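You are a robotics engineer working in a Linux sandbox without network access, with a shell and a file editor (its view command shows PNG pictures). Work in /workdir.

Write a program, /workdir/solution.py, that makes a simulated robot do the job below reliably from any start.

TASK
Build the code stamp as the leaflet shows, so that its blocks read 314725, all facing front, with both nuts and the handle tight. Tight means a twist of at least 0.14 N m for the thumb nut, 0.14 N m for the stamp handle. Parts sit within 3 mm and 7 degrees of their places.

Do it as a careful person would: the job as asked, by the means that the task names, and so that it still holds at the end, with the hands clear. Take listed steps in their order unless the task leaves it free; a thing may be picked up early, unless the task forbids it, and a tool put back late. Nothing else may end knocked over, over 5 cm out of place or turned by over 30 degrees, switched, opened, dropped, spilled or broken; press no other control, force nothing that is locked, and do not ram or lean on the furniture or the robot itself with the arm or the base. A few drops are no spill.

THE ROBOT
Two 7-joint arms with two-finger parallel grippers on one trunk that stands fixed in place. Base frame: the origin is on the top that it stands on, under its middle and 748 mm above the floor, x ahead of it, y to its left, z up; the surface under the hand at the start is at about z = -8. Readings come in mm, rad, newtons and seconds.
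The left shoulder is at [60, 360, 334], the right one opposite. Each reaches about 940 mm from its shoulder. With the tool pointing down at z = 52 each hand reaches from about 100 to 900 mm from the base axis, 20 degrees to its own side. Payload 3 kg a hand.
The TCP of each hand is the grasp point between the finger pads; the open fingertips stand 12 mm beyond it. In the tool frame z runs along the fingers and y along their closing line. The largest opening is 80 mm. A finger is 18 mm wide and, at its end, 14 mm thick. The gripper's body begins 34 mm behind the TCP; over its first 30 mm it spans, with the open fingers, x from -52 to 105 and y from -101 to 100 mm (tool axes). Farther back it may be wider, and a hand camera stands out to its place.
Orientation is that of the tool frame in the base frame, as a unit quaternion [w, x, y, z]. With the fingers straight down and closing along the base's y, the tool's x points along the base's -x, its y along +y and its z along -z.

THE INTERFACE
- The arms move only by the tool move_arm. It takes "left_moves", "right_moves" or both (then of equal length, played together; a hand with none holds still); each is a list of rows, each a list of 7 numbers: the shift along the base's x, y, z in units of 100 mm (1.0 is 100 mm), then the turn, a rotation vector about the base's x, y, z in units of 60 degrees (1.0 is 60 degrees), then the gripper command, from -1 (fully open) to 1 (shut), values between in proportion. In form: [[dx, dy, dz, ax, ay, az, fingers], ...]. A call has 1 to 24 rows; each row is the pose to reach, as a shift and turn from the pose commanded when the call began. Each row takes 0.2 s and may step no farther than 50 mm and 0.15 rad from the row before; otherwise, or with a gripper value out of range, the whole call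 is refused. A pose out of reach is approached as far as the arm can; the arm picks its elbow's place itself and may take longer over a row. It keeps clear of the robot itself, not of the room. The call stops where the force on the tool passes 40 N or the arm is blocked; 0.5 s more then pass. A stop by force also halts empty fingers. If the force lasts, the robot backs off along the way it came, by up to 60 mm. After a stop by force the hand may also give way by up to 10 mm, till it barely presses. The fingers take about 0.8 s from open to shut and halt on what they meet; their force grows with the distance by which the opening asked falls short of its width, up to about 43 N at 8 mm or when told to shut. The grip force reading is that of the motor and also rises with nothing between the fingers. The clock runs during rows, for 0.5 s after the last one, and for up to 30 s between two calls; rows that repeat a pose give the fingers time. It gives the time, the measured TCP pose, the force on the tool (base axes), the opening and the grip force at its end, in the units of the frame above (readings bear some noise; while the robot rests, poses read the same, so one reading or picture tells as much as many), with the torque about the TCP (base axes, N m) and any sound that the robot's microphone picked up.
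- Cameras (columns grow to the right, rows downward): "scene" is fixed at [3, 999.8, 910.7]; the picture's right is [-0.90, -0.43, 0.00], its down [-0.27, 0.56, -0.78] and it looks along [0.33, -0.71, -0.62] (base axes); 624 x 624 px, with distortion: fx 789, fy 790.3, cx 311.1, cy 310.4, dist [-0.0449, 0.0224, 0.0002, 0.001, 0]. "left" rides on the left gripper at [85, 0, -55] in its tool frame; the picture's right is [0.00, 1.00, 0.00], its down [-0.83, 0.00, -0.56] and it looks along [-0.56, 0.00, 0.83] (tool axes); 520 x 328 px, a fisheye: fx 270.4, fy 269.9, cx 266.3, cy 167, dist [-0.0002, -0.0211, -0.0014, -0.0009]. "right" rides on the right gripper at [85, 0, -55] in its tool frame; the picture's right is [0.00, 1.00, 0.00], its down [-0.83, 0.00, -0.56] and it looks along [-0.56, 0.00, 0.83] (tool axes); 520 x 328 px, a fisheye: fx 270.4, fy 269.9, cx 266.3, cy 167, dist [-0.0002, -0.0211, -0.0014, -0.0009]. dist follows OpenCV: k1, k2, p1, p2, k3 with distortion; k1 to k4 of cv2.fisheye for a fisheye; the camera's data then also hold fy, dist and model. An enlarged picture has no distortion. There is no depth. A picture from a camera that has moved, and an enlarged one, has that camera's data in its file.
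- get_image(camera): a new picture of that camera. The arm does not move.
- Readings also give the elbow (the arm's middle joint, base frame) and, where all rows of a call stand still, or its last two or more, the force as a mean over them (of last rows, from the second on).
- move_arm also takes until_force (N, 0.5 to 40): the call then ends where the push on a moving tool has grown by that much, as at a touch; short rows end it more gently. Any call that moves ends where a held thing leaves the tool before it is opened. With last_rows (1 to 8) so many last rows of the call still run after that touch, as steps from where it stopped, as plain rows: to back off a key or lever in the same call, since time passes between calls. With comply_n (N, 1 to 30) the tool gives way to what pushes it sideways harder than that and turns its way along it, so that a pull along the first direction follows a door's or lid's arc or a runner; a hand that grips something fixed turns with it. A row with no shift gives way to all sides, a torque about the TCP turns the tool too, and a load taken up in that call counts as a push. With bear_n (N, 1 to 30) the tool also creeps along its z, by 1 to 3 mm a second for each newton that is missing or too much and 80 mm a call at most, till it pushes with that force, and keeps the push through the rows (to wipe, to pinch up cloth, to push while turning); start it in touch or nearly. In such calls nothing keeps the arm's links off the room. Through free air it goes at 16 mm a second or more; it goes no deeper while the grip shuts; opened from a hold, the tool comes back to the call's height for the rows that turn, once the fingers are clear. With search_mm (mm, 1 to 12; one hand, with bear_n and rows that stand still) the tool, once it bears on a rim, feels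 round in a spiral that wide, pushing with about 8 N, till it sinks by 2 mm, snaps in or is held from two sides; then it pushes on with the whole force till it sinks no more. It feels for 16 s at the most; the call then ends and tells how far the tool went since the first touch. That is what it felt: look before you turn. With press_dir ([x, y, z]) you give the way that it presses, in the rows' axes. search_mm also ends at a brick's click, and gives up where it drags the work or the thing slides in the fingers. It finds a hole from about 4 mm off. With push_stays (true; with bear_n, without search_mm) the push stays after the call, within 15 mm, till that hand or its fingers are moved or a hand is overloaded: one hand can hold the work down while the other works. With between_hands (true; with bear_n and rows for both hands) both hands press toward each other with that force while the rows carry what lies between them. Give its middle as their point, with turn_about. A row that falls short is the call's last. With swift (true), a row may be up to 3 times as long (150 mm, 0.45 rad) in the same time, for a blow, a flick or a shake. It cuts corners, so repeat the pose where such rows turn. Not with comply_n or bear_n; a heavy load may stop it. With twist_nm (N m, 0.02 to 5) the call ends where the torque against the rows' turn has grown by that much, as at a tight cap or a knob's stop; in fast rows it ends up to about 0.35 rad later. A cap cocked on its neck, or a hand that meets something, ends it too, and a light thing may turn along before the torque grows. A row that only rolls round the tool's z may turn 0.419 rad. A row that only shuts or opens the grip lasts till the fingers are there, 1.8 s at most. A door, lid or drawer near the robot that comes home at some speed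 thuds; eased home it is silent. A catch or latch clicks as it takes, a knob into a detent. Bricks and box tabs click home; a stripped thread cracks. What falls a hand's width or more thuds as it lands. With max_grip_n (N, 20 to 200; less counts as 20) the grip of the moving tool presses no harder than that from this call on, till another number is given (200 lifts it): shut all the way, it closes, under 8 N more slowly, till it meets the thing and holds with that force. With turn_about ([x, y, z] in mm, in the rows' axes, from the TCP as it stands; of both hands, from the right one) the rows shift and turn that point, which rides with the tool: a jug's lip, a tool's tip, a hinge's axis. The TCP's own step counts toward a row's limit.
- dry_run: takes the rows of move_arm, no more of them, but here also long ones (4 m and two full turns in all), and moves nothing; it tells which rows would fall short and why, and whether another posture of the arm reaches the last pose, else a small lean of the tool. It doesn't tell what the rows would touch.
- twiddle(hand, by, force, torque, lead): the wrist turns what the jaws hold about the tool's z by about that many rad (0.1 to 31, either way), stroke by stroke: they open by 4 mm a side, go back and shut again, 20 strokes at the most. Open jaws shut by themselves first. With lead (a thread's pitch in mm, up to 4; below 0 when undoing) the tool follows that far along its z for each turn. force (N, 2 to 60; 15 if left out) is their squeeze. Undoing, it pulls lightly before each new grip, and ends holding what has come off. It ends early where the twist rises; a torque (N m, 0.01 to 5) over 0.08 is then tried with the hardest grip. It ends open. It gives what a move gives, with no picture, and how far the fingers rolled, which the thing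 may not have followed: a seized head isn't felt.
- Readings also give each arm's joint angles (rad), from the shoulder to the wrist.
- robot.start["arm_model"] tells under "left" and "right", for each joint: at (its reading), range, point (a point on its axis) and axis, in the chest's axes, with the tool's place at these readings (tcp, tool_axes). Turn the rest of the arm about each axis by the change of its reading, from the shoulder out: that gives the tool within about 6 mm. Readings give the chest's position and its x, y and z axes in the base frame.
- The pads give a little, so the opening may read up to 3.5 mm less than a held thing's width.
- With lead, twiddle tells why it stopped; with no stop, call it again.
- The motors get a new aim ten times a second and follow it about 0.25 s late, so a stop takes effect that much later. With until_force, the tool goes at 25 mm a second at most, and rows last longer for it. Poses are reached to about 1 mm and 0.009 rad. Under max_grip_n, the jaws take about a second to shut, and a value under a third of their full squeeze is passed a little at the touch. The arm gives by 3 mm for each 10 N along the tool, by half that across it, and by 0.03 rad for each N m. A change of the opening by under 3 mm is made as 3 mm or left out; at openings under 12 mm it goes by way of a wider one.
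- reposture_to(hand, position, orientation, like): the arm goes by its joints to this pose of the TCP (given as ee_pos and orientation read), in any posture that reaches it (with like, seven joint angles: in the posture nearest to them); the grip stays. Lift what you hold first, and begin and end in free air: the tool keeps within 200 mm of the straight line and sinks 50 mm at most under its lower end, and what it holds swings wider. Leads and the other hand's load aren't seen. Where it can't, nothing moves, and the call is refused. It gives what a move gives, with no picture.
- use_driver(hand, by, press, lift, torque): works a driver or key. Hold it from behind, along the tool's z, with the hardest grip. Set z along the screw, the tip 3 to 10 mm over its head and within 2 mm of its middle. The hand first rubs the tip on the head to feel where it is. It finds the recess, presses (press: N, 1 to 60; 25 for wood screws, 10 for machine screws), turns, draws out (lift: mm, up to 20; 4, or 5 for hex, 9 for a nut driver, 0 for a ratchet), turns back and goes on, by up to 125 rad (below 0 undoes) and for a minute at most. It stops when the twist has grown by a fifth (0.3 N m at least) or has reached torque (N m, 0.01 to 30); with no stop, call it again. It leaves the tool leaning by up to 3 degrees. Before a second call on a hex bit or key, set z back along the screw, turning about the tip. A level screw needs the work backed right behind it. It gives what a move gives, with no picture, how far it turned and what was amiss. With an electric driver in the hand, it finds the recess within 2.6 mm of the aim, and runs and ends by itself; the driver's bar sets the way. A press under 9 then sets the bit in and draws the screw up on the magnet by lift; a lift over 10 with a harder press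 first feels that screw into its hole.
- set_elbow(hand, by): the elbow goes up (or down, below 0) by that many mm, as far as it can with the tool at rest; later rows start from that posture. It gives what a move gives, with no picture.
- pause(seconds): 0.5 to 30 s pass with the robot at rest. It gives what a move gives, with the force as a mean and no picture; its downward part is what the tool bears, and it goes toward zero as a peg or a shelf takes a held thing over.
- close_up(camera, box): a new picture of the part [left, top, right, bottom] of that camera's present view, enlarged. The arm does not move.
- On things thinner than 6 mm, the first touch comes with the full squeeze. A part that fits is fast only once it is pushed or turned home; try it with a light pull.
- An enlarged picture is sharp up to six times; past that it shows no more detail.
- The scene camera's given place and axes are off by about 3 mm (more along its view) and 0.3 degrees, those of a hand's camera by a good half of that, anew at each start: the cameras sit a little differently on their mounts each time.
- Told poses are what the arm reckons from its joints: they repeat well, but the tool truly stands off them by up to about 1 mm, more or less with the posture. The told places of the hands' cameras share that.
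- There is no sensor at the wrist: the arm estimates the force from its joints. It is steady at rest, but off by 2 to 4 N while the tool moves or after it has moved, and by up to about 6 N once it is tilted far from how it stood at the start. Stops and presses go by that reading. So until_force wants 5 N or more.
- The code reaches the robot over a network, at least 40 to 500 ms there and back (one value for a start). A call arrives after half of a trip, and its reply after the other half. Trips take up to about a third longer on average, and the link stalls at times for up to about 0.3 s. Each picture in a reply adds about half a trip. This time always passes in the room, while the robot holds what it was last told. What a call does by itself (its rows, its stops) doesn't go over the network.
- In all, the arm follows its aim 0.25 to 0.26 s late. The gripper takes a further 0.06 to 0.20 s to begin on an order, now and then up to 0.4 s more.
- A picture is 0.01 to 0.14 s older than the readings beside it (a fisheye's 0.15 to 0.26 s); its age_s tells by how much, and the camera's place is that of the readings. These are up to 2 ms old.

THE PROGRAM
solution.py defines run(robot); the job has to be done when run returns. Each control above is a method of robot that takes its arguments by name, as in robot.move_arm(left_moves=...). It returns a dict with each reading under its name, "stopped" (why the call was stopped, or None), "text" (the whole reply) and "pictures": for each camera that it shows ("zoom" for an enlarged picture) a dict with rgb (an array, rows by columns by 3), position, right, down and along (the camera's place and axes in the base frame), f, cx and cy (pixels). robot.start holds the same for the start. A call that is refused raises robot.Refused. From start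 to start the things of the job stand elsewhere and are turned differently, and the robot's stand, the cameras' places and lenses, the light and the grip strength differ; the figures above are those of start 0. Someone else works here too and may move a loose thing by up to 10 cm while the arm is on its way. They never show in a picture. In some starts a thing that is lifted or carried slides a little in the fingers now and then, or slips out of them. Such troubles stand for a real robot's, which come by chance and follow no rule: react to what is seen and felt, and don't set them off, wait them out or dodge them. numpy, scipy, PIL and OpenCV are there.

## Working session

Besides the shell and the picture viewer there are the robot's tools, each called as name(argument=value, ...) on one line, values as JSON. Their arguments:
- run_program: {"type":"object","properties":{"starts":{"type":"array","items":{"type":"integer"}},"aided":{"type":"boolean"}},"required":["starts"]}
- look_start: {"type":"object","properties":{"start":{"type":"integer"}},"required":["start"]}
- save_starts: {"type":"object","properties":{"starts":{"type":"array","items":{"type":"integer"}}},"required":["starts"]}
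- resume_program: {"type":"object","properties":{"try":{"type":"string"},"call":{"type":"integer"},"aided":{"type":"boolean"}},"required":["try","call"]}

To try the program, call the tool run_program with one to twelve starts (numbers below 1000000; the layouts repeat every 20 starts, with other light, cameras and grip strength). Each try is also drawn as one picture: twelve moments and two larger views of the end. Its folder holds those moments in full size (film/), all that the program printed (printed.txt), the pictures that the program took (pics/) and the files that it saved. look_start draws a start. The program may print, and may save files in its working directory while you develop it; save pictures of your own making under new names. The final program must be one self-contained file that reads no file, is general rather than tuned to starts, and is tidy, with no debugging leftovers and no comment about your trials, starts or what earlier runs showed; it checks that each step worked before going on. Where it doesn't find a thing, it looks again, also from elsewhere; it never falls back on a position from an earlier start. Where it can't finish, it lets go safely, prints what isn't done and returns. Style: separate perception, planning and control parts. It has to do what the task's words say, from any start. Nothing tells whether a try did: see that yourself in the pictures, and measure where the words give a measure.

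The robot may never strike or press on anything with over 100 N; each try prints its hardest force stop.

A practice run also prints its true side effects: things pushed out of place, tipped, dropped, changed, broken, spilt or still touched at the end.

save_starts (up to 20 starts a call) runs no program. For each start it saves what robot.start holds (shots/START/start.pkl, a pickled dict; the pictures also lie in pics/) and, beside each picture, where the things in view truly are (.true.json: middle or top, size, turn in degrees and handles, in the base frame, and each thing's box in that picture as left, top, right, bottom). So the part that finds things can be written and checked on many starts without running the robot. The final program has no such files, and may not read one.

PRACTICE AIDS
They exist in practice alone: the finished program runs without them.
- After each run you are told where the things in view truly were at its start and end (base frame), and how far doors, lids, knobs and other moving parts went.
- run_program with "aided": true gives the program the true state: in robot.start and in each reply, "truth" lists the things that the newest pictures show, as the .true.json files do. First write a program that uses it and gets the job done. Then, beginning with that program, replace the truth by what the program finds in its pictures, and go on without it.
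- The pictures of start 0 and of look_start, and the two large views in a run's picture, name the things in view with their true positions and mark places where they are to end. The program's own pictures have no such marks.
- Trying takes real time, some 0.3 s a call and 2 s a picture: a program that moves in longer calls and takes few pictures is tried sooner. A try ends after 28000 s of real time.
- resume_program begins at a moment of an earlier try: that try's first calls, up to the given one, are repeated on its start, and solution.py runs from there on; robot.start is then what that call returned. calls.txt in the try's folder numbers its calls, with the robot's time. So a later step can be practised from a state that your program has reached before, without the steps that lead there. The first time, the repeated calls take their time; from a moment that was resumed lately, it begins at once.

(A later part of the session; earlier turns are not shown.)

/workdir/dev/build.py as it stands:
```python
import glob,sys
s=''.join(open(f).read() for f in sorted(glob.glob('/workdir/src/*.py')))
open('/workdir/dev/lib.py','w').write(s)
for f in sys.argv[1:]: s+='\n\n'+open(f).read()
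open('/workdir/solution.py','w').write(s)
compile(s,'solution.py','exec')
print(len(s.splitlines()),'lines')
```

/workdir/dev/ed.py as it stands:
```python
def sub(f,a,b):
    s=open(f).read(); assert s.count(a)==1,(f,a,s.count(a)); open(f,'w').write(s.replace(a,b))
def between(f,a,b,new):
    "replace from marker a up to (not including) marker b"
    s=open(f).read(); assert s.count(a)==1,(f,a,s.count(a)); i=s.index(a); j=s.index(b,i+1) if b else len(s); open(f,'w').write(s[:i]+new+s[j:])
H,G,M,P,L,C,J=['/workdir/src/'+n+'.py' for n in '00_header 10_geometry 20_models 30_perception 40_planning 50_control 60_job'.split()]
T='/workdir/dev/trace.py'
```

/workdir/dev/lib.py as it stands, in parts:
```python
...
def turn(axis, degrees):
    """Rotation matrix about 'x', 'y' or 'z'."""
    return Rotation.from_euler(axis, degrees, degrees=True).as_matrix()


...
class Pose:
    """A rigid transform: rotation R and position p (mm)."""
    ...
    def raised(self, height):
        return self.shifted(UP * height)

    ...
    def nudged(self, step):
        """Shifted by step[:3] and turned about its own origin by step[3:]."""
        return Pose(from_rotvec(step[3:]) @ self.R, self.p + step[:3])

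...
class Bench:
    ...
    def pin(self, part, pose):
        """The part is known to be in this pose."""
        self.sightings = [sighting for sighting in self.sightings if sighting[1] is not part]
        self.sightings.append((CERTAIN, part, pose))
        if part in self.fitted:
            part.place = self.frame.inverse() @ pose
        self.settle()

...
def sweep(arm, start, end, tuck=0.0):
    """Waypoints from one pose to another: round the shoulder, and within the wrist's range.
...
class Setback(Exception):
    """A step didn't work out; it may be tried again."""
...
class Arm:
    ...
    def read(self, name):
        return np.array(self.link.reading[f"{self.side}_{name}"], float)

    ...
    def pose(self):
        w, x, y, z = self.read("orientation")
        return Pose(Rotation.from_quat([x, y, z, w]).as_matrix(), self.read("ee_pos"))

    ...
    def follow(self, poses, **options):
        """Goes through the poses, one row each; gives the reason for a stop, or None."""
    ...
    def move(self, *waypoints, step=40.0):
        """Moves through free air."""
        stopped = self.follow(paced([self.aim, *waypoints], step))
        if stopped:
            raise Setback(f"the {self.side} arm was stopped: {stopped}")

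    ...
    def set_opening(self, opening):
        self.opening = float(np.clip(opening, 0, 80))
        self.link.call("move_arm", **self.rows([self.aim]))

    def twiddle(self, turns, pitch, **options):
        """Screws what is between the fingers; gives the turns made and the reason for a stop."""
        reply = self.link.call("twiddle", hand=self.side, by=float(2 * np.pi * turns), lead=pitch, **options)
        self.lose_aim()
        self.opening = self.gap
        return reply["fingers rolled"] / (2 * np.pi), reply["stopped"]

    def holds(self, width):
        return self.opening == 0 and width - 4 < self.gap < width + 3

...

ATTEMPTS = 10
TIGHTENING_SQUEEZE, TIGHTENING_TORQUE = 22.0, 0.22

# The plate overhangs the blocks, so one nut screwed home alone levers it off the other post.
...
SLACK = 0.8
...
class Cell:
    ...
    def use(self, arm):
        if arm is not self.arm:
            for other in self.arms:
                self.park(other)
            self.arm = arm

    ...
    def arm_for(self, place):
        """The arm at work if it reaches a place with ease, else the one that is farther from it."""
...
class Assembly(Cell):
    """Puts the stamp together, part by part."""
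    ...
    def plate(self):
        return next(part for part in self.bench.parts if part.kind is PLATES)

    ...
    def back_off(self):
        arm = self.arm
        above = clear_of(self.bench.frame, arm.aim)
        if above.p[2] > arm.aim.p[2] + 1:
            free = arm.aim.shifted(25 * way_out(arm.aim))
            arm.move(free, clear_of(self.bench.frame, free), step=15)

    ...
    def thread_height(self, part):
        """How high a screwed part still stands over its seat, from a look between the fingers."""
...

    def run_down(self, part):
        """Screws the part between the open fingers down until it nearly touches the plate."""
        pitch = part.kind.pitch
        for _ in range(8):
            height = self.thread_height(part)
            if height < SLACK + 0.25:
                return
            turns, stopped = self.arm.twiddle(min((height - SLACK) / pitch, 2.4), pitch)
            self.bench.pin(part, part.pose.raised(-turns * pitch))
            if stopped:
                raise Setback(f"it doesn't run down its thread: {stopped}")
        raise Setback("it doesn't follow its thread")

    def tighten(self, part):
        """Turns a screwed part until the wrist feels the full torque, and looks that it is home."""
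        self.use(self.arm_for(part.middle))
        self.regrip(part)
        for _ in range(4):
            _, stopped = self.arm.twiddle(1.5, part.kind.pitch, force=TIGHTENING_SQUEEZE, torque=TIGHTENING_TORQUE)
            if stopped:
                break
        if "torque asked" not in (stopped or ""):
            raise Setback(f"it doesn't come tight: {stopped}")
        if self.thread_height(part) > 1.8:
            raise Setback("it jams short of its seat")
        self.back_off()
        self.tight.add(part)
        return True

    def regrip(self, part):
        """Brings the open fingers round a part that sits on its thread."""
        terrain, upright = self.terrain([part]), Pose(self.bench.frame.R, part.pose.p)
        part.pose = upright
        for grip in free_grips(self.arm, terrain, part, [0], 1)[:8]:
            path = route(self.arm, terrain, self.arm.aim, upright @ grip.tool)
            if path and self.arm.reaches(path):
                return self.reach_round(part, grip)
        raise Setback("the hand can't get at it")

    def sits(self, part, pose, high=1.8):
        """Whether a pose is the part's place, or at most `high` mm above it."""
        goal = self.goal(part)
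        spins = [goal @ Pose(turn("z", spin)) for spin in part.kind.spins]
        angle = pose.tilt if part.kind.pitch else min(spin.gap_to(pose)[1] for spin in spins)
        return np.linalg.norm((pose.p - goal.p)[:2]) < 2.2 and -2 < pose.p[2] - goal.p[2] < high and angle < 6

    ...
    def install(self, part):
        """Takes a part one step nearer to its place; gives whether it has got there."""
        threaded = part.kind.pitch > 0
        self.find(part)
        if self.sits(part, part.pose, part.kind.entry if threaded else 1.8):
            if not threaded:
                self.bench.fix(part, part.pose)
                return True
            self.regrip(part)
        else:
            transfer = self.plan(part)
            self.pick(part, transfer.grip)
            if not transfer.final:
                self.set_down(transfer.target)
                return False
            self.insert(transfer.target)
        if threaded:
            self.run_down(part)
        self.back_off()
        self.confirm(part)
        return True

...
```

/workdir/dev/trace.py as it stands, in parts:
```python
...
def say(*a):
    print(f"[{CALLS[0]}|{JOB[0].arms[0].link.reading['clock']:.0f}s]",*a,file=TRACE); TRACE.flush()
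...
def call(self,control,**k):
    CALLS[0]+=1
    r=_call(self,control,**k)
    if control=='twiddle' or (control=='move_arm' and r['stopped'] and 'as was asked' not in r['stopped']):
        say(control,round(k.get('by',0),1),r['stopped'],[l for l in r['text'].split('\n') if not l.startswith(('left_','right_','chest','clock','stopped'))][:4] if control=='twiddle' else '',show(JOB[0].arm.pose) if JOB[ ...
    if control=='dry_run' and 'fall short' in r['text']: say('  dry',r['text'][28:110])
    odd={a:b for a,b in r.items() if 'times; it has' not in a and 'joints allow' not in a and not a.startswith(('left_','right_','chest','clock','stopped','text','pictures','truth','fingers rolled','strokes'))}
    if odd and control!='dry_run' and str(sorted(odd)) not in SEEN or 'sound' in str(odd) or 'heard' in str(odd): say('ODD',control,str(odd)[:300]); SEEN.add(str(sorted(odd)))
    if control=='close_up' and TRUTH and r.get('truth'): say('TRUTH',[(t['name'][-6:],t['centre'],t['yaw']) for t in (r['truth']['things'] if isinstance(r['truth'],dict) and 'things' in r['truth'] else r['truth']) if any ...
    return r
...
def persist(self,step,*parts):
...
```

```bash
cd /workdir && PYTHONPATH=dev python3 - <<'E'
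from ed import *
between(J,"    def run_down(self, part):","    def tighten(",'''    def run_down(self, part):
        """Screws the part between the open fingers down until it nearly touches the plate."""
        pitch, stopped = part.kind.pitch, None
        for _ in range(8):
            height = self.thread_height(part)
            if height < (SEATED if stopped else SLACK + 0.4):
                return
            if stopped:
                raise Setback(f"it doesn't run down its thread: {stopped}")
            turns, stopped = self.arm.twiddle(min((height - SLACK) / pitch, 2.4), pitch, torque=TIGHTENING_TORQUE)
            self.bench.pin(part, part.pose.raised(-turns * pitch))
        raise Setback("it doesn't follow its thread")

''')
s=open(J).read().replace("> 1.8:","> SEATED:").replace("high=1.8","high=SEATED").replace("else 1.8)","else SEATED)"); open(J,'w').write(s)
sub(J,"ATTEMPTS = 10\n","ATTEMPTS = 10\nSEATED = 2.0    # the most that a part in its place may seem to stand too high\n")
sub(J,"22.0, 0.22","22.0, 0.3")
E
cat > /tmp/o.py <<'E'
RESUME='/workdir/runs/025_start4'; MAXSET=3
def yaw(self,part):
    arm=self.arm
    r=arm.link.call('close_up',camera=arm.side,box=[200,100,330,230]); t=min(r['truth'],key=lambda t:np.linalg.norm(t['centre']-part.middle)); return t['yaw']
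def probe(self,part,limit,n):
    arm=self.arm; self.regrip(part); arm.link.call('pause',seconds=.5); t0=arm.read('ft_torque')[2]; arm.set_opening(0); out=[f'{t0} y{yaw(self,part)}']
    for k in range(n):
        arm.follow([arm.aim.nudged(np.r_[0,0,0,0,0,-.04])]*3); t=arm.read('ft_torque')[2]-t0
        out.append(f'{t:.2f}'+(f' y{yaw(self,part):.0f}' if k%2 else ''))
        if abs(t)>limit: break
    say('PROBE',part.name,'gf',arm.read('finger_force'),'|'.join(out)); arm.set_opening(part.kind.sides[0][1]+12); say('after',yaw(self,part),arm.read('ft_torque')); self.back_off()
def build(self):
    *stack,ln,rn,h=self.bench.wanted; STEP[0]=9; self.use(self.arm)
    self.persist(self.tighten,rn); say(yaw(self,rn)); self.persist(self.tighten,ln); probe(self,ln,2,36)
    self.regrip(rn)
    for t in (.3,.4,.5,.7,1.2):
        self.arm.twiddle(1,1.,force=22,torque=t); say(t,yaw(self,rn))
Assembly.build=build
E
python3 dev/build.py dev/trace.py /tmp/o.py
```

```text
2006 lines
```

resume_program(try="025_start4", call=382, aided=true)

```text
start 4: the program ran to its end; ended at 1245 s after 108 calls; force stops 0; side effects: none; picture: runs/028_start4/film.png
truly, at the start (base frame, mm): number one block middle [272.0, 182.0, 25.0], turned -85.0 degrees; number two block middle [198.0, 226.0, 25.0], turned -85.0 degrees; number three block middle [280.0, 82.0, 25.0], turned -85.0 degrees; number four block middle [206.0, 126.0, 25.0], turned -85.0 degrees; number five block middle [268.0, 232.0, 25.0], turned -85.0 degrees; number seven block middle [211.0, 76.0, 25.0], turned -85.0 degrees; back plate middle [343.0, -294.0, 29.0], turned -85.0 degrees; thumb nut middle [247.0, -232.0, 17.0], turned -85.0 degrees; thumb nut middle [252.0, -292.0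, 17.0], turned -85.0 degrees; stamp handle middle [258.0, -366.0, 45.0], turned -85.0 degrees; leaflet middle [573.0, -52.0, 130.0], turned -85.0 degrees; number zero block middle [276.0, 132.0, 25.0], turned -85.0 degrees
truly, at the end (base frame, mm): number one block middle [271.0, -39.0, 27.0], turned -85.0 degrees; number two block middle [276.0, -99.0, 27.0], turned -85.0 degrees; number three block middle [269.0, -19.0, 27.0], turned -85.0 degrees; number four block middle [272.0, -59.0, 27.0], turned -85.0 degrees; number five block middle [277.0, -119.0, 27.0], turned -85.0 degrees; number seven block middle [274.0, -78.0, 27.0], turned -85.0 degrees; back plate middle [274.0, -69.0, 53.0], turned -85.0 degrees; thumb nut middle [267.0, 5.0, 59.0], turned 128.0 degrees; thumb nut middle [280.0, -142.0, 58.0], turned 48.0 degrees; stamp handle middle [258.0, -366.0, 45.0], turned -85.0 degrees; red t-shirt middle [316.0, 445.0, 34.0], its own corners (two of the hem, then the upper outer ends) [[248.0, 446.0, 3.0], [310.0, 444.0, 3.0], [358.0, 358.0, 4.0], [254.0, 502.0, 2.0]], the middle of its top edge [420.0, 430.0, 3.0], 19% lying open; returns basket middle [326.0, 437.0, 30.0], turned -85.0 degrees
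Not done: the handle isn't fitted.
```

```bash
cd /workdir && grep -v "dry\|measure" runs/028_start4/trace.txt | cut -c1-700
```

```text
[383|858s] ===== 10 tighten right thumb nut
[390|907s] twiddle 9.4 the twist at the wrist rose to the torque asked for ['fingers rolled: 6.842', 'strokes: 5'] [73.4  0.  37.8][180.   -0.9 117.8] 39.7
[394|910s] 48.0
[394|910s] ===== 11 tighten left thumb nut
[401|965s] twiddle 9.4 None ['fingers rolled: 9.425', 'strokes: 6'] [-75.5  -0.   39.5][179.9   0.1 -31.2] 40.0
[402|1003s] twiddle 9.4 the twist at the wrist rose to the torque asked for ['fingers rolled: 4.66', 'strokes: 4'] [-74.7   0.2  41.2][179.9   0.1  59.2] 39.7
[468|1070s] PROBE left thumb nut gf 28.7 0.06 y139.0|0.10|0.06 y139|-0.03|-0.08 y139|-0.09|-0.07 y139|0.09|0.09 y138|0.24|0.15 y135|0.15|0.14 y131|0.12|0.17 y131|0.23|0.20 y131|0.20|0.08 y130|0.04|-0.07 y130|-0.05|-0.12 y130|0.05|0.04 y130|0.14|0.23 y129|0.26|0.11 y128|0.19|0.17 y128|0.02|0.03 y128|0.06|0.00 y128|0.03|-0.13 y128
[470|1071s] after 128.0 [ 0.17 -0.16 -0.06]
[478|1104s] twiddle 6.3 None ['fingers rolled: 6.283', 'strokes: 3'] [73.3 -0.1 38. ][-180.    -0.1  -30.3] 38.9
[479|1104s] 0.3 48.0
[480|1136s] twiddle 6.3 None ['fingers rolled: 6.283', 'strokes: 3'] [72.5 -0.4 38.6][-179.8   -0.3  -30.4] 38.9
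[481|1136s] 0.4 48.0
[482|1166s] twiddle 6.3 None ['fingers rolled: 6.283', 'strokes: 3'] [72.3  0.7 38.9][-179.9   -0.3  -30.7] 38.9
[483|1166s] 0.5 48.0
[484|1195s] twiddle 6.3 None ['fingers rolled: 6.283', 'strokes: 3'] [73.5  0.4 39.3][179.9  -0.4 -30.9] 38.9
[485|1195s] 0.7 48.0
[486|1233s] twiddle 6.3 None ['fingers rolled: 6.283', 'strokes: 5'] [73.2  0.9 39.8][-179.7   -0.8  -31.2] 38.6
[487|1233s] 1.2 48.0
```

```bash
cd /workdir && PYTHONPATH=dev python3 - <<'E'
from ed import *
between(J,"    def tighten(self, part):","    def regrip(",'''    def tighten(self, part):
        """Turns a screwed part until it withstands the full torque, and looks that it is home."""
        self.use(self.arm_for(part.middle))
        self.regrip(part)
        arm, start = self.arm, self.arm.aim
        for _ in range(4):
            if arm.meets_twist(TIGHTENING_TORQUE):
                break
            arm.twiddle(1.2, part.kind.pitch, torque=TIGHTENING_TORQUE)
            arm.move(*sweep(arm, arm.aim, start))
        else:
            raise Setback("it doesn't come tight")
        if self.thread_height(part) > SEATED:
            raise Setback("it jams short of its seat")
        self.back_off()
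        self.tight.add(part)
        return True

''')
sub(J,"TIGHTENING_SQUEEZE, TIGHTENING_TORQUE = 22.0, 0.3","TIGHTENING_TORQUE = 0.26")
sub(C,'''    def holds(self, width):''','''    def meets_twist(self, torque):
        """Grips, turns slowly clockwise and lets go; gives whether the torque was reached."""
        opening = self.opening
        self.set_opening(0)
        poses = [self.aim @ Pose(turn("z", degrees)) for degrees in range(3, 55, 3)]
        stopped = self.follow(poses, twist_nm=torque)
        self.set_opening(opening)
        return "twist" in (stopped or "")

    def holds(self, width):''')
sub(T," and 'as was asked' not in r['stopped'])"," and ('as was asked' not in r['stopped'] or 'twist_nm' in k))")
E
cat > /tmp/o.py <<'E'
RESUME='/workdir/runs/025_start4'; MAXSET=0
def yaw(self,part):
    arm=self.arm
    r=arm.link.call('close_up',camera=arm.side,box=[200,100,330,230]); t=min(r['truth'],key=lambda t:np.linalg.norm(t['centre']-part.middle)); return t['yaw']
def build(self):
    *stack,ln,rn,h=self.bench.wanted; STEP[0]=9; self.use(self.arm)
    self.persist(self.tighten,rn); say(yaw(self,rn))
    self.regrip(ln)
    for f,t in ((2,.03),(4,.06),(4,.1),(4,.14)):
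        self.arm.twiddle(.45,1.,force=f,torque=t); say(f,t,yaw(self,ln))
    self.back_off()
    self.persist(self.tighten,ln); say(yaw(self,ln)); self.persist(self.tighten,rn); say(yaw(self,rn))
    self.persist(self.install,h); say(yaw(self,h)); self.persist(self.tighten,h); say(yaw(self,h))
Assembly.build=build
E
python3 dev/build.py dev/trace.py /tmp/o.py
```

```text
2013 lines
```

resume_program(try="025_start4", call=382, aided=true)

```text
start 4: the program ran to its end; ended at 1050 s after 27 calls; force stops 0; side effects: none; picture: runs/029_start4/film.png
truly, at the start (base frame, mm): number one block middle [272.0, 182.0, 25.0], turned -85.0 degrees; number two block middle [198.0, 226.0, 25.0], turned -85.0 degrees; number three block middle [280.0, 82.0, 25.0], turned -85.0 degrees; number four block middle [206.0, 126.0, 25.0], turned -85.0 degrees; number five block middle [268.0, 232.0, 25.0], turned -85.0 degrees; number seven block middle [211.0, 76.0, 25.0], turned -85.0 degrees; back plate middle [343.0, -294.0, 29.0], turned -85.0 degrees; thumb nut middle [247.0, -232.0, 17.0], turned -85.0 degrees; thumb nut middle [252.0, -292.0, 17.0], turned -85.0 degrees; stamp handle middle [258.0, -366.0, 45.0], turned -85.0 degrees; leaflet middle [573.0, -52.0, 130.0], turned -85.0 degrees; number zero block middle [276.0, 132.0, 25.0], turned -85.0 degrees
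truly, at the end (base frame, mm): number one block middle [270.0, -38.0, 27.0], turned -85.0 degrees; number two block middle [276.0, -99.0, 27.0], turned -85.0 degrees; number three block middle [269.0, -18.0, 27.0], turned -85.0 degrees; number four block middle [272.0, -58.0, 27.0], turned -85.0 degrees; number five block middle [277.0, -119.0, 27.0], turned -85.0 degrees; number seven block middle [274.0, -78.0, 27.0], turned -85.0 degrees; back plate middle [273.0, -69.0, 53.0], turned -85.0 degrees; thumb nut middle [267.0, 5.0, 59.0], turned -96.0 degrees; thumb nut middle [279.0, -142.0, 58.0], turned 41.0 degrees; stamp handle middle [258.0, -366.0, 45.0], turned -85.0 degrees; stamp frame middle [273.0, -69.0, 38.0], turned -85.0 degrees; stamp kit board middle [303.0, -66.0, 11.0], turned -85.0 degrees; leaflet middle [573.0, -52.0, 130.0], turned -85.0 degrees; number six block middle [202.0, 176.0, 25.0], turned -85.0 degrees
Trying to tighten the right thumb nut: it doesn't come tight
dev stop
```

```bash
cd /workdir && grep -v "dry\|remeasure" runs/029_start4/trace.txt | cut -c1-250
```

```text
[383|858s] ===== 10 tighten right thumb nut
[393|907s] twiddle 7.5 None ['fingers rolled: 7.54', 'strokes: 4'] [73.5  0.4 38. ][-179.9   -0.1   24.1] 39.4
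[396|914s] move_arm 0 stopped in row 2 (left hand): the torque grew by the amount asked; the commanded pose is now the measured one  [73.6  0.2 37.3][-179.9   -0.1  148.5] 24.8
[398|960s] twiddle 7.5 None ['fingers rolled: 7.54', 'strokes: 6'] [73.1  0.2 37.9][-179.9   -0.1   74.8] 39.4
[401|969s] move_arm 0 stopped in row 15 (left hand): the torque grew by the amount asked; the commanded pose is now the measured one  [72.9  0.4 37.7][-179.9   -0.1  112.4] 24.6
[403|1005s] twiddle 7.5 None ['fingers rolled: 7.54', 'strokes: 4'] [73.3  0.3 39.2][-179.8    0.3   39.5] 38.6
[406|1012s] move_arm 0 stopped in row 5 (left hand): the torque grew by the amount asked; the commanded pose is now the measured one  [73.4 -0.1 36.5][179.9   0.1 140.6] 24.8
[408|1047s] twiddle 7.5 None ['fingers rolled: 7.54', 'strokes: 4'] [72.9  0.1 37. ][-179.9   -0.    68.8] 38.6
[409|1050s] SETBACK it doesn't come tight
```

```bash
cd /workdir && PYTHONPATH=dev python3 - <<'E'
from ed import *
sub(J,'''        for _ in range(4):
            if arm.meets_twist(TIGHTENING_TORQUE):
                break
            arm.twiddle(1.2, part.kind.pitch, torque=TIGHTENING_TORQUE)
            arm.move(*sweep(arm, arm.aim, start))
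''','''        for attempt in range(4):
            if attempt or part not in self.tight:
                arm.twiddle(1.6, part.kind.pitch, torque=TIGHTENING_TORQUE)
                arm.move(*sweep(arm, arm.aim, start))
            if arm.meets_twist(TIGHTENING_TORQUE):
                break
''')
sub(C,'"twist" in (stopped or "")','"torque grew" in (stopped or "")')
sub(T,"('as was asked' not in r['stopped'] or 'twist_nm' in k))","'as was asked' not in r['stopped']) or 'twist_nm' in k")
sub(T,"round(k.get('by',0),1),r['stopped'],","round(k.get('by',0),1),str(r['stopped'])[:85],")
E
python3 dev/build.py dev/trace.py /tmp/o.py
```

```text
2014 lines
```

resume_program(try="025_start4", call=382, aided=true)

```text
start 4: the program ran to its end; ended at 1209 s after 116 calls; force stops 0; side effects: none; picture: runs/030_start4/film.png
truly, at the start (base frame, mm): number one block middle [272.0, 182.0, 25.0], turned -85.0 degrees; number two block middle [198.0, 226.0, 25.0], turned -85.0 degrees; number three block middle [280.0, 82.0, 25.0], turned -85.0 degrees; number four block middle [206.0, 126.0, 25.0], turned -85.0 degrees; number five block middle [268.0, 232.0, 25.0], turned -85.0 degrees; number seven block middle [211.0, 76.0, 25.0], turned -85.0 degrees; back plate middle [343.0, -294.0, 29.0], turned -85.0 degrees; thumb nut middle [247.0, -232.0, 17.0], turned -85.0 degrees; thumb nut middle [252.0, -292.0, 17.0], turned -85.0 degrees; stamp handle middle [258.0, -366.0, 45.0], turned -85.0 degrees; leaflet middle [573.0, -52.0, 130.0], turned -85.0 degrees; number zero block middle [276.0, 132.0, 25.0], turned -85.0 degrees
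truly, at the end (base frame, mm): number one block middle [270.0, -39.0, 27.0], turned -85.0 degrees; number two block middle [276.0, -99.0, 27.0], turned -85.0 degrees; number three block middle [268.0, -19.0, 27.0], turned -85.0 degrees; number four block middle [272.0, -59.0, 27.0], turned -85.0 degrees; number five block middle [277.0, -119.0, 27.0], turned -85.0 degrees; number seven block middle [274.0, -79.0, 27.0], turned -85.0 degrees; back plate middle [273.0, -69.0, 53.0], turned -85.0 degrees; thumb nut middle [266.0, 5.0, 59.0], turned 141.0 degrees; thumb nut middle [280.0, -142.0, 58.0], turned 55.0 degrees; stamp handle middle [273.0, -69.0, 87.0], turned -56.0 degrees; red t-shirt middle [316.0, 445.0, 34.0], its own corners (two of the hem, then the upper outer ends) [[248.0, 446.0, 3.0], [310.0, 444.0, 3.0], [358.0, 358.0, 4.0], [254.0, 502.0, 2.0]], the middle of its top edge [420.0, 430.0, 3.0], 19% lying open; returns basket middle [326.0, 437.0, 30.0], turned -85.0 degrees
The stamp is built and reads 314725.
```

```bash
cd /workdir && grep -v "dry\|remeasure" runs/030_start4/trace.txt | cut -c1-250
```

```text
[383|858s] ===== 10 tighten right thumb nut
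[390|905s] twiddle 10.1 the twist at the wrist rose to the torque asked for ['fingers rolled: 7.679', 'strokes: 5'] [72.8 -0.4 38.5][-179.9   -0.6   66. ] 39.7
[393|911s] move_arm 0 stopped in row 3 (left hand): the torque grew by the amount asked; the commanded pose  [73.4  0.1 37.8][-179.9    0.1  148.3] 24.8
[396|913s]   measure_on_axis#1 [73.   0.1 30.8][0.1 0.2 0. ] q0.91 0.2s
[398|916s] 55.0
[405|936s] twiddle 2.8 the twist at the wrist rose to the torque asked for ['fingers rolled: 0.0', 'strokes: 2'] [-74.3  -0.2  37.4][180.   -0.1 164.8] 40.2
[406|936s] 2 0.03 -90.0
[407|948s] twiddle 2.8 the twist at the wrist rose to the torque asked for ['fingers rolled: 0.017', 'strokes: 2'] [-74.1  -0.6  37.2][180.   -0.1 159.5] 40.0
[408|948s] 4 0.06 -92.0
[409|960s] twiddle 2.8 the twist at the wrist rose to the torque asked for ['fingers rolled: 0.035', 'strokes: 2'] [-74.2  -0.2  37. ][-179.9   -0.1  146.9] 38.9
[410|960s] 4 0.1 -105.0
[411|976s] twiddle 2.8 the twist at the wrist rose to the torque asked for ['fingers rolled: 0.785', 'strokes: 2'] [-74.1  -0.3  37.3][-179.9   -0.1  134.9] 38.9
[412|976s] 4 0.14 -146.0
[413|978s] ===== 11 tighten left thumb nut
[420|1013s] twiddle 10.1 the twist at the wrist rose to the torque asked for ['fingers rolled: 3.56', 'strokes: 4'] [-74.9   1.7  38.3][-180.    -0.7  118.8] 38.9
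[423|1019s] move_arm 0 stopped in row 6 (left hand): the torque grew by the amount asked; the commanded pose  [-74.3   0.3  38. ][180.   -0.  151.3] 24.6
[426|1021s]   measure_on_axis#4 [-73.9   0.1  30.5][ 0.1  0.  -0. ] q0.91 0.2s
[428|1023s] 141.0
[428|1023s] ===== 12 tighten right thumb nut
[436|1033s] move_arm 0 stopped in row 2 (left hand): the torque grew by the amount asked; the commanded pose  [73.2  0.4 37.3][180.   -0.  148.1] 25.1
[439|1035s]   measure_on_axis#6 [73.1  0.1 30.8][0.1 0.3 0. ] q0.86 0.3s
[441|1037s] 55.0
[441|1037s] ===== 13 install handle
[452|1047s]   measure#8 handle [294.3 -39.1 -17.7][  0.1   0.  154.3] q0.80 0.8s
[454|1047s]  plan left final=True cost1.9 w36 pick-141.0,[-0. -0. -0.] place-115.0,[ 0.  0. -0.] target[ 0.7 -0.3 22.7][  0.   0. 180.] 0.4s
[465|1069s]  measure_seat #10 [0. 0. 0.][0. 0. 0.] 0.2s
[468|1072s]   measure_held#11 d[ 0.7 -0.4 -0.1][ 0.1 -0.1  0.1] q0.66 gap34.6 1.5s
[470|1078s]  feel short 7.5 [-0.1  0.3  7.5] F[ 0.6 -1.   1.4] gap34.6 gf28.7 0.0s
[473|1081s]   measure_on_axis#12 [-0.2  0.7 27.7][  -0.2   -0.4 -179.9] q0.75 0.5s
[474|1135s] twiddle 15.1 None ['fingers rolled: 15.08', 'strokes: 6'] [-0.6  0.8 81.2][179.3  -0.8   5.5] 53.7
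[476|1136s]   measure_on_axis#13 [-0.4  0.8 24.8][  -0.     0.6 -179.9] q0.63 0.5s
[477|1172s] twiddle 7.1 the twist at the wrist rose to the torque asked for ['fingers rolled: 3.735', 'strokes: 4'] [-0.8  0.9 80.4][179.7   1.2 138.3] 53.7
[479|1173s]   measure_on_axis#14 [-0.9  0.9 23.9][  -0.1   -0.2 -179.9] q0.70 0.5s
[482|1175s] -58.0
[482|1175s] ===== 14 tighten handle
[489|1195s] twiddle 10.1 the twist at the wrist rose to the torque asked for ['fingers rolled: 0.035', 'strokes: 2'] [-0.4  0.8 80.7][-180.    -0.3  136.5] 53.7
[492|1199s] move_arm 0 stopped in row 2 (left hand): the torque grew by the amount asked; the commanded pose  [-1.2  0.9 80.7][-179.9   -0.1  148.4] 34.6
[495|1201s]   measure_on_axis#17 [-0.7  1.  24.1][0.1 0.3 0. ] q0.75 0.5s
[496|1201s] -56.0
```

```bash
cd /workdir && ls dev/ed.py && grep -n "meets_twist" src/*.py && PYTHONPATH=dev python3 - <<'E'
from ed import *
between(J,"    def tighten(self, part):","    def regrip(",'''    def tighten(self, part):
        """Turns a screwed part until it is felt to seat, nips it up and looks that it is home."""
        self.use(self.arm_for(part.middle))
        self.regrip(part)
        arm, start, opening = self.arm, self.arm.aim, self.arm.opening
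        for attempt in range(4):
            if attempt or part not in self.tight:
                arm.twiddle(1.4, part.kind.pitch, torque=SEATING_TORQUE)
                arm.move(*sweep(arm, arm.aim, start))
            arm.set_opening(0)
            seated = arm.turn_against(SEATING_TORQUE)
            arm.turn_against(FINAL_TORQUE)
            arm.set_opening(opening)
            if seated:
                break
        else:
            raise Setback("it doesn't come tight")
        if self.thread_height(part) > SEATED:
            raise Setback("it jams short of its seat")
        self.back_off()
        self.tight.add(part)
        return True

''')
sub(J,"TIGHTENING_TORQUE = 0.26\n",'''
# Torques (N m) as the wrist estimates them: well over the 0.14 asked for, as that estimate is rough.
SEATING_TORQUE, FINAL_TORQUE = 0.26, 0.42
''')
sub(J,"torque=TIGHTENING_TORQUE","torque=SEATING_TORQUE")
between(C,"    def meets_twist(","    def holds(",'''    def turn_against(self, torque):
        """Turns the hand slowly clockwise, up to a torque; gives whether that was reached."""
        poses = [self.aim @ Pose(turn("z", degrees)) for degrees in range(3, 55, 3)]
        return "torque grew" in (self.follow(poses, twist_nm=torque) or "")

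''')
E
echo "MAXSET=8" > /tmp/o.py; python3 dev/build.py dev/trace.py /tmp/o.py
```

```text
dev/ed.py
src/50_control.py:117:    def meets_twist(self, torque):
src/60_job.py:377:            if arm.meets_twist(TIGHTENING_TORQUE):
2003 lines
```

run_program(starts=[21,25,28,30])

```text
start 21: the program ran to its end; ended at 1124 s after 473 calls; force stops 0; side effects: none; picture: runs/031_start21/film.png
truly, at the start (base frame, mm): number one block middle [402.0, 236.0, 28.0], turned -99.0 degrees; number two block middle [341.0, 297.0, 28.0], turned -99.0 degrees; number three block middle [385.0, 137.0, 28.0], turned -99.0 degrees; number four block middle [324.0, 198.0, 28.0], turned -99.0 degrees; number five block middle [410.0, 285.0, 28.0], turned -99.0 degrees; number seven block middle [316.0, 149.0, 28.0], turned -99.0 degrees; back plate middle [352.0, -242.0, 31.0], turned -99.0 degrees; thumb nut middle [275.0, -159.0, 19.0], turned -99.0 degrees; thumb nut middle [265.0, -218.0, 19.0], turned -99.0 degrees; stamp handle middle [301.0, -305.0, 28.0], turned 3.0 degrees; leaflet middle [636.0, -57.0, 132.0], turned -99.0 degrees; red t-shirt middle [510.0, 480.0, 36.0], its own corners (two of the hem, then the upper outer ends) [[444.0, 497.0, 5.0], [503.0, 481.0, 5.0], [529.0, 385.0, 7.0], [464.0, 551.0, 5.0]], the middle of its top edge [607.0, 440.0, 5.0], 19% lying open; returns basket middle [517.0, 470.0, 32.0], turned -99.0 degrees; number zero block middle [393.0, 187.0, 28.0], turned -99.0 degrees; stamp kit board middle [370.0, -12.0, 14.0], turned -99.0 degrees; number six block middle [333.0, 248.0, 28.0], turned -99.0 degrees
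truly, at the end (base frame, mm): number one block middle [346.0, 22.0, 30.0], turned -99.0 degrees; number two block middle [336.0, -37.0, 30.0], turned -99.0 degrees; number three block middle [349.0, 42.0, 30.0], turned -100.0 degrees; number four block middle [342.0, 3.0, 30.0], turned -100.0 degrees; number five block middle [332.0, -57.0, 30.0], turned -99.0 degrees; number seven block middle [339.0, -17.0, 30.0], turned -100.0 degrees; back plate middle [340.0, -7.0, 55.0], turned -99.0 degrees; thumb nut middle [352.0, 66.0, 61.0], turned 132.0 degrees; thumb nut middle [329.0, -80.0, 61.0], turned 68.0 degrees; stamp handle middle [340.0, -7.0, 89.0], turned 53.0 degrees; red t-shirt middle [510.0, 480.0, 36.0], its own corners (two of the hem, then the upper outer ends) [[444.0, 497.0, 5.0], [503.0, 481.0, 5.0], [529.0, 385.0, 7.0], [464.0, 551.0, 5.0]], the middle of its top edge [607.0, 440.0, 5.0], 19% lying open; returns basket middle [517.0, 470.0, 32.0], turned -99.0 degrees
The stamp is built and reads 314725.

start 25: the program crashed; ended at 166 s after 94 calls; force stops 0; side effects: none; picture: runs/031_start25/film.png
truly, at the start (base frame, mm): number one block middle [303.0, 259.0, 27.0], turned -79.0 degrees; number two block middle [225.0, 295.0, 27.0], turned -79.0 degrees; number three block middle [322.0, 161.0, 27.0], turned -79.0 degrees; number four block middle [244.0, 197.0, 27.0], turned -79.0 degrees; number five block middle [311.0, 291.0, 27.0], turned 96.0 degrees; number seven block middle [253.0, 148.0, 27.0], turned -79.0 degrees; back plate middle [423.0, -207.0, 31.0], turned -79.0 degrees; thumb nut middle [321.0, -155.0, 19.0], turned -79.0 degrees; thumb nut middle [332.0, -214.0, 19.0], turned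 -79.0 degrees; stamp handle middle [346.0, -287.0, 47.0], turned -79.0 degrees; leaflet middle [614.0, 108.0, 132.0], turned -79.0 degrees; red t-shirt middle [320.0, 526.0, 36.0], its own corners (two of the hem, then the upper outer ends) [[252.0, 519.0, 5.0], [314.0, 524.0, 5.0], [370.0, 443.0, 6.0], [252.0, 576.0, 4.0]], the middle of its top edge [425.0, 522.0, 5.0], 19% lying open; returns basket middle [330.0, 519.0, 32.0], turned -79.0 degrees; number zero block middle [313.0, 210.0, 27.0], turned -79.0 degrees; stamp kit board middle [360.0, 16.0, 13.0], turned -79.0 degrees; stamp frame middle [330.0, 10.0, 40.0], turned -79.0 degrees
truly, at the end (base frame, mm): number one block middle [303.0, 259.0, 27.0], turned -79.0 degrees; number two block middle [225.0, 295.0, 27.0], turned -79.0 degrees; number three block middle [321.0, 59.0, 29.0], turned -79.0 degrees; number four block middle [244.0, 197.0, 27.0], turned -79.0 degrees; number five block middle [311.0, 291.0, 27.0], turned 96.0 degrees; number seven block middle [253.0, 148.0, 27.0], turned -79.0 degrees; back plate middle [423.0, -207.0, 31.0], turned -79.0 degrees; thumb nut middle [321.0, -155.0, 19.0], turned -79.0 degrees; thumb nut middle [332.0, -214.0, 19.0], turned -79.0 degrees; stamp handle middle [346.0, -287.0, 47.0], turned -79.0 degrees; stamp frame middle [330.0, 10.0, 40.0], turned -79.0 degrees; stamp kit board middle [360.0, 16.0, 13.0], turned -79.0 degrees; number zero block middle [313.0, 210.0, 27.0], turned -79.0 degrees; number six block middle [234.0, 246.0, 27.0], turned -79.0 degrees; red t-shirt middle [320.0, 526.0, 36.0], its own corners (two of the hem, then the upper outer ends) [[252.0, 519.0, 5.0], [314.0, 524.0, 5.0], [370.0, 443.0, 6.0], [252.0, 576.0, 4.0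]], the middle of its top edge [425.0, 522.0, 5.0], 19% lying open; returns basket middle [330.0, 519.0, 32.0], turned -79.0 degrees
Traceback (most recent call last):
  File "solution.py", line 1996, in run
    try: _run(robot)
         ~~~~^^^^^^^
  File "solution.py", line 1892, in run
    stage()
    ~~~~~^^
  File "solution.py", line 1866, in build
    self.persist(self.install, part)
    ~~~~~~~~~~~~^^^^^^^^^^^^^^^^^^^^
  File "solution.py", line 1969, in persist
    return _persist(self,step,*parts)
  File "solution.py", line 1852, in persist
    if step(*parts):
       ~~~~^^^^^^^^
  File "solution.py", line 1827, in install
    self.find(part)
    ~~~~~~~~~^^^^^^
  File "solution.py", line 1562, in find
    seen[tile].append(self.survey(*tile, seen[tile]))
                      ~~~~~~~~~~~^^^^^^^^^^^^^^^^^^^
  File "solution.py", line 1940, in g
    t=time.process_time(); F=JOB[0].bench and JOB[0].bench.frame; r=f(self,*a,**k); say(f' {name}',fmt(self,a,r,F),f'{time.process_time()-t:.1f}s'); return r
                                                                                                   ~~~^^^^^^^^^^^^
  File "solution.py", line 1943, in <lambda>
    wrapm(Cell,'survey',lambda s,a,r,F:f"#{len(LOG)-1} {np.round(a)} "+' '.join(f"{p.name[-5:]}{s.bench.frame.local(p.middle).round().astype(int)}t{p.pose.tilt:.0f}" for p in s.bench.loose if p.pose is not None))
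                                                        ~~~~~~~~^^^
ValueError: setting an array element with a sequence. The requested array has an inhomogeneous shape after 1 dimensions. The detected shape was (3,) + inhomogeneous part.

start 28: the program crashed; ended at 404 s after 236 calls; force stops 0; side effects: none; picture: runs/031_start28/film.png
truly, at the start (base frame, mm): number one block middle [279.0, 231.0, 20.0], turned -90.0 degrees; number three block middle [279.0, 131.0, 20.0], turned -90.0 degrees; number five block middle [280.0, 281.0, 20.0], turned -90.0 degrees; number seven block middle [209.0, 131.0, 20.0], turned -90.0 degrees; back plate middle [306.0, -250.0, 24.0], turned -90.0 degrees; thumb nut middle [216.0, -179.0, 12.0], turned -90.0 degrees; thumb nut middle [216.0, -239.0, 12.0], turned -90.0 degrees; stamp handle middle [216.0, -314.0, 40.0], turned -90.0 degrees; leaflet middle [557.0, -21.0, 125.0], turned -90.0 degrees; number zero block middle [279.0, 181.0, 20.0], turned -90.0 degrees; red t-shirt middle [347.0, 488.0, 29.0], its own corners (two of the hem, then the upper outer ends) [[280.0, 495.0, -3.0], [341.0, 488.0, -2.0], [381.0, 398.0, -1.0], [291.0, 551.0, -3.0]], the middle of its top edge [449.0, 464.0, -2.0], 19% lying open; returns basket middle [356.0, 480.0, 25.0], turned -90.0 degrees
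truly, at the end (base frame, mm): number one block middle [258.0, 10.0, 22.0], turned -90.0 degrees; number two block middle [258.0, -50.0, 22.0], turned -90.0 degrees; number three block middle [258.0, 30.0, 22.0], turned -90.0 degrees; number four block middle [259.0, -10.0, 22.0], turned -90.0 degrees; number five block middle [280.0, 281.0, 20.0], turned -90.0 degrees; number seven block middle [258.0, -30.0, 22.0], turned -90.0 degrees; back plate middle [306.0, -250.0, 24.0], turned -90.0 degrees; thumb nut middle [216.0, -179.0, 12.0], turned -90.0 degrees; thumb nut middle [216.0, -239.0, 12.0], turned -90.0 degrees; stamp handle middle [216.0, -314.0, 40.0], turned -90.0 degrees; stamp frame middle [258.0, -20.0, 33.0], turned -90.0 degrees; stamp kit board middle [288.0, -20.0, 6.0], turned -90.0 degrees; number zero block middle [279.0, 181.0, 20.0], turned -90.0 degrees; number six block middle [209.0, 231.0, 20.0], turned -90.0 degrees; leaflet middle [557.0, -21.0, 125.0], turned -90.0 degrees
Traceback (most recent call last):
  File "solution.py", line 1996, in run
    try: _run(robot)
         ~~~~^^^^^^^
  File "solution.py", line 1892, in run
    stage()
    ~~~~~^^
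  File "solution.py", line 1866, in build
    self.persist(self.install, part)
    ~~~~~~~~~~~~^^^^^^^^^^^^^^^^^^^^
  File "solution.py", line 1969, in persist
    return _persist(self,step,*parts)
  File "solution.py", line 1852, in persist
    if step(*parts):
       ~~~~^^^^^^^^
  File "solution.py", line 1827, in install
    self.find(part)
    ~~~~~~~~~^^^^^^
  File "solution.py", line 1562, in find
    seen[tile].append(self.survey(*tile, seen[tile]))
                      ~~~~~~~~~~~^^^^^^^^^^^^^^^^^^^
  File "solution.py", line 1940, in g
    t=time.process_time(); F=JOB[0].bench and JOB[0].bench.frame; r=f(self,*a,**k); say(f' {name}',fmt(self,a,r,F),f'{time.process_time()-t:.1f}s'); return r
                                                                                                   ~~~^^^^^^^^^^^^
  File "solution.py", line 1943, in <lambda>
    wrapm(Cell,'survey',lambda s,a,r,F:f"#{len(LOG)-1} {np.round(a)} "+' '.join(f"{p.name[-5:]}{s.bench.frame.local(p.middle).round().astype(int)}t{p.pose.tilt:.0f}" for p in s.bench.loose if p.pose is not None))
                                                        ~~~~~~~~^^^
ValueError: setting an array element with a sequence. The requested array has an inhomogeneous shape after 1 dimensions. The detected shape was (3,) + inhomogeneous part.

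start 30: the program ran to its end; ended at 388 s after 281 calls; force stops 0; side effects: none; picture: runs/031_start30/film.png
truly, at the start (base frame, mm): number one block middle [325.0, 313.0, 20.0], turned -87.0 degrees; number two block middle [253.0, 360.0, 20.0], turned -87.0 degrees; number three block middle [329.0, 213.0, 20.0], turned -87.0 degrees; number four block middle [257.0, 260.0, 20.0], turned -87.0 degrees; number five block middle [323.0, 363.0, 20.0], turned -87.0 degrees; number seven block middle [260.0, 210.0, 20.0], turned -87.0 degrees; back plate middle [376.0, -165.0, 24.0], turned -87.0 degrees; thumb nut middle [283.0, -99.0, 12.0], turned -87.0 degrees; thumb nut middle [286.0, -159.0, 12.0], turned -87.0 degrees; stamp handle middle [289.0, -234.0, 40.0], turned -87.0 degrees; leaflet middle [616.0, 76.0, 125.0], turned -87.0 degrees; stamp kit board middle [346.0, 64.0, 6.0], turned -87.0 degrees; stamp frame middle [316.0, 62.0, 33.0], turned -87.0 degrees; number zero block middle [327.0, 263.0, 20.0], turned -87.0 degrees; red t-shirt middle [380.0, 574.0, 29.0], its own corners (two of the hem, then the upper outer ends) [[312.0, 577.0, -3.0], [373.0, 574.0, -2.0], [418.0, 485.0, -1.0], [320.0, 634.0, -3.0]], the middle of its top edge [483.0, 555.0, -2.0], 19% lying open; returns basket middle [389.0, 566.0, 25.0], turned -87.0 degrees
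truly, at the end (base frame, mm): number one block middle [315.0, 91.0, 22.0], turned -88.0 degrees; number two block middle [253.0, 360.0, 20.0], turned -87.0 degrees; number three block middle [314.0, 112.0, 22.0], turned -87.0 degrees; number four block middle [316.0, 71.0, 22.0], turned -87.0 degrees; number five block middle [323.0, 363.0, 20.0], turned -87.0 degrees; number seven block middle [317.0, 51.0, 22.0], turned -88.0 degrees; back plate middle [376.0, -165.0, 24.0], turned -87.0 degrees; thumb nut middle [283.0, -99.0, 12.0], turned -87.0 degrees; thumb nut middle [286.0, -159.0, 12.0], turned -87.0 degrees; number six block middle [255.0, 310.0, 20.0], turned -87.0 degrees; number zero block middle [327.0, 263.0, 20.0], turned -87.0 degrees; red t-shirt middle [380.0, 574.0, 29.0], its own corners (two of the hem, then the upper outer ends) [[312.0, 577.0, -3.0], [373.0, 574.0, -2.0], [418.0, 485.0, -1.0], [320.0, 634.0, -3.0]], the middle of its top edge [483.0, 555.0, -2.0], 19% lying open; returns basket middle [389.0, 566.0, 25.0], turned -87.0 degrees; stamp frame middle [316.0, 62.0, 33.0], turned -87.0 degrees; stamp kit board middle [346.0, 64.0, 6.0], turned -87.0 degrees; leaflet middle [616.0, 76.0, 125.0], turned -87.0 degrees
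Trying to install the block 2: the right hand finds no way to move it
Trying to install the block 2: the left camera can't get a view
Trying to install the block 2: the right hand finds no way to move it
Trying to install the block 2: the left camera can't get a view
Trying to install the block 2: the right hand finds no way to move it
Trying to install the block 2: the right arm was stopped: fell short
Trying to install the block 2: the right arm was stopped: fell short
Trying to install the block 2: the right arm was stopped: fell short
Trying to install the block 2: the right arm was stopped: fell short
dev stop
```

```bash
cd /workdir && ls -la --time-style=full-iso runs/031_*/lens.pkl runs/031_*/log.pkl | cut -c24-
```

```text
t 2193065 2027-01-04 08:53:29.203745425 +0000 runs/031_start21/lens.pkl
t 9178571 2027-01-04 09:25:33.004638467 +0000 runs/031_start21/log.pkl
t 2193065 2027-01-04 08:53:29.204546497 +0000 runs/031_start25/lens.pkl
t 2434239 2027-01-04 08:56:38.622751511 +0000 runs/031_start25/log.pkl
t 2193065 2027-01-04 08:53:29.208546497 +0000 runs/031_start28/lens.pkl
t 5629419 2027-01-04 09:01:50.772570475 +0000 runs/031_start28/log.pkl
t 2193065 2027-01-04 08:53:29.204546497 +0000 runs/031_start30/lens.pkl
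t 5122566 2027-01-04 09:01:07.142119885 +0000 runs/031_start30/log.pkl
```

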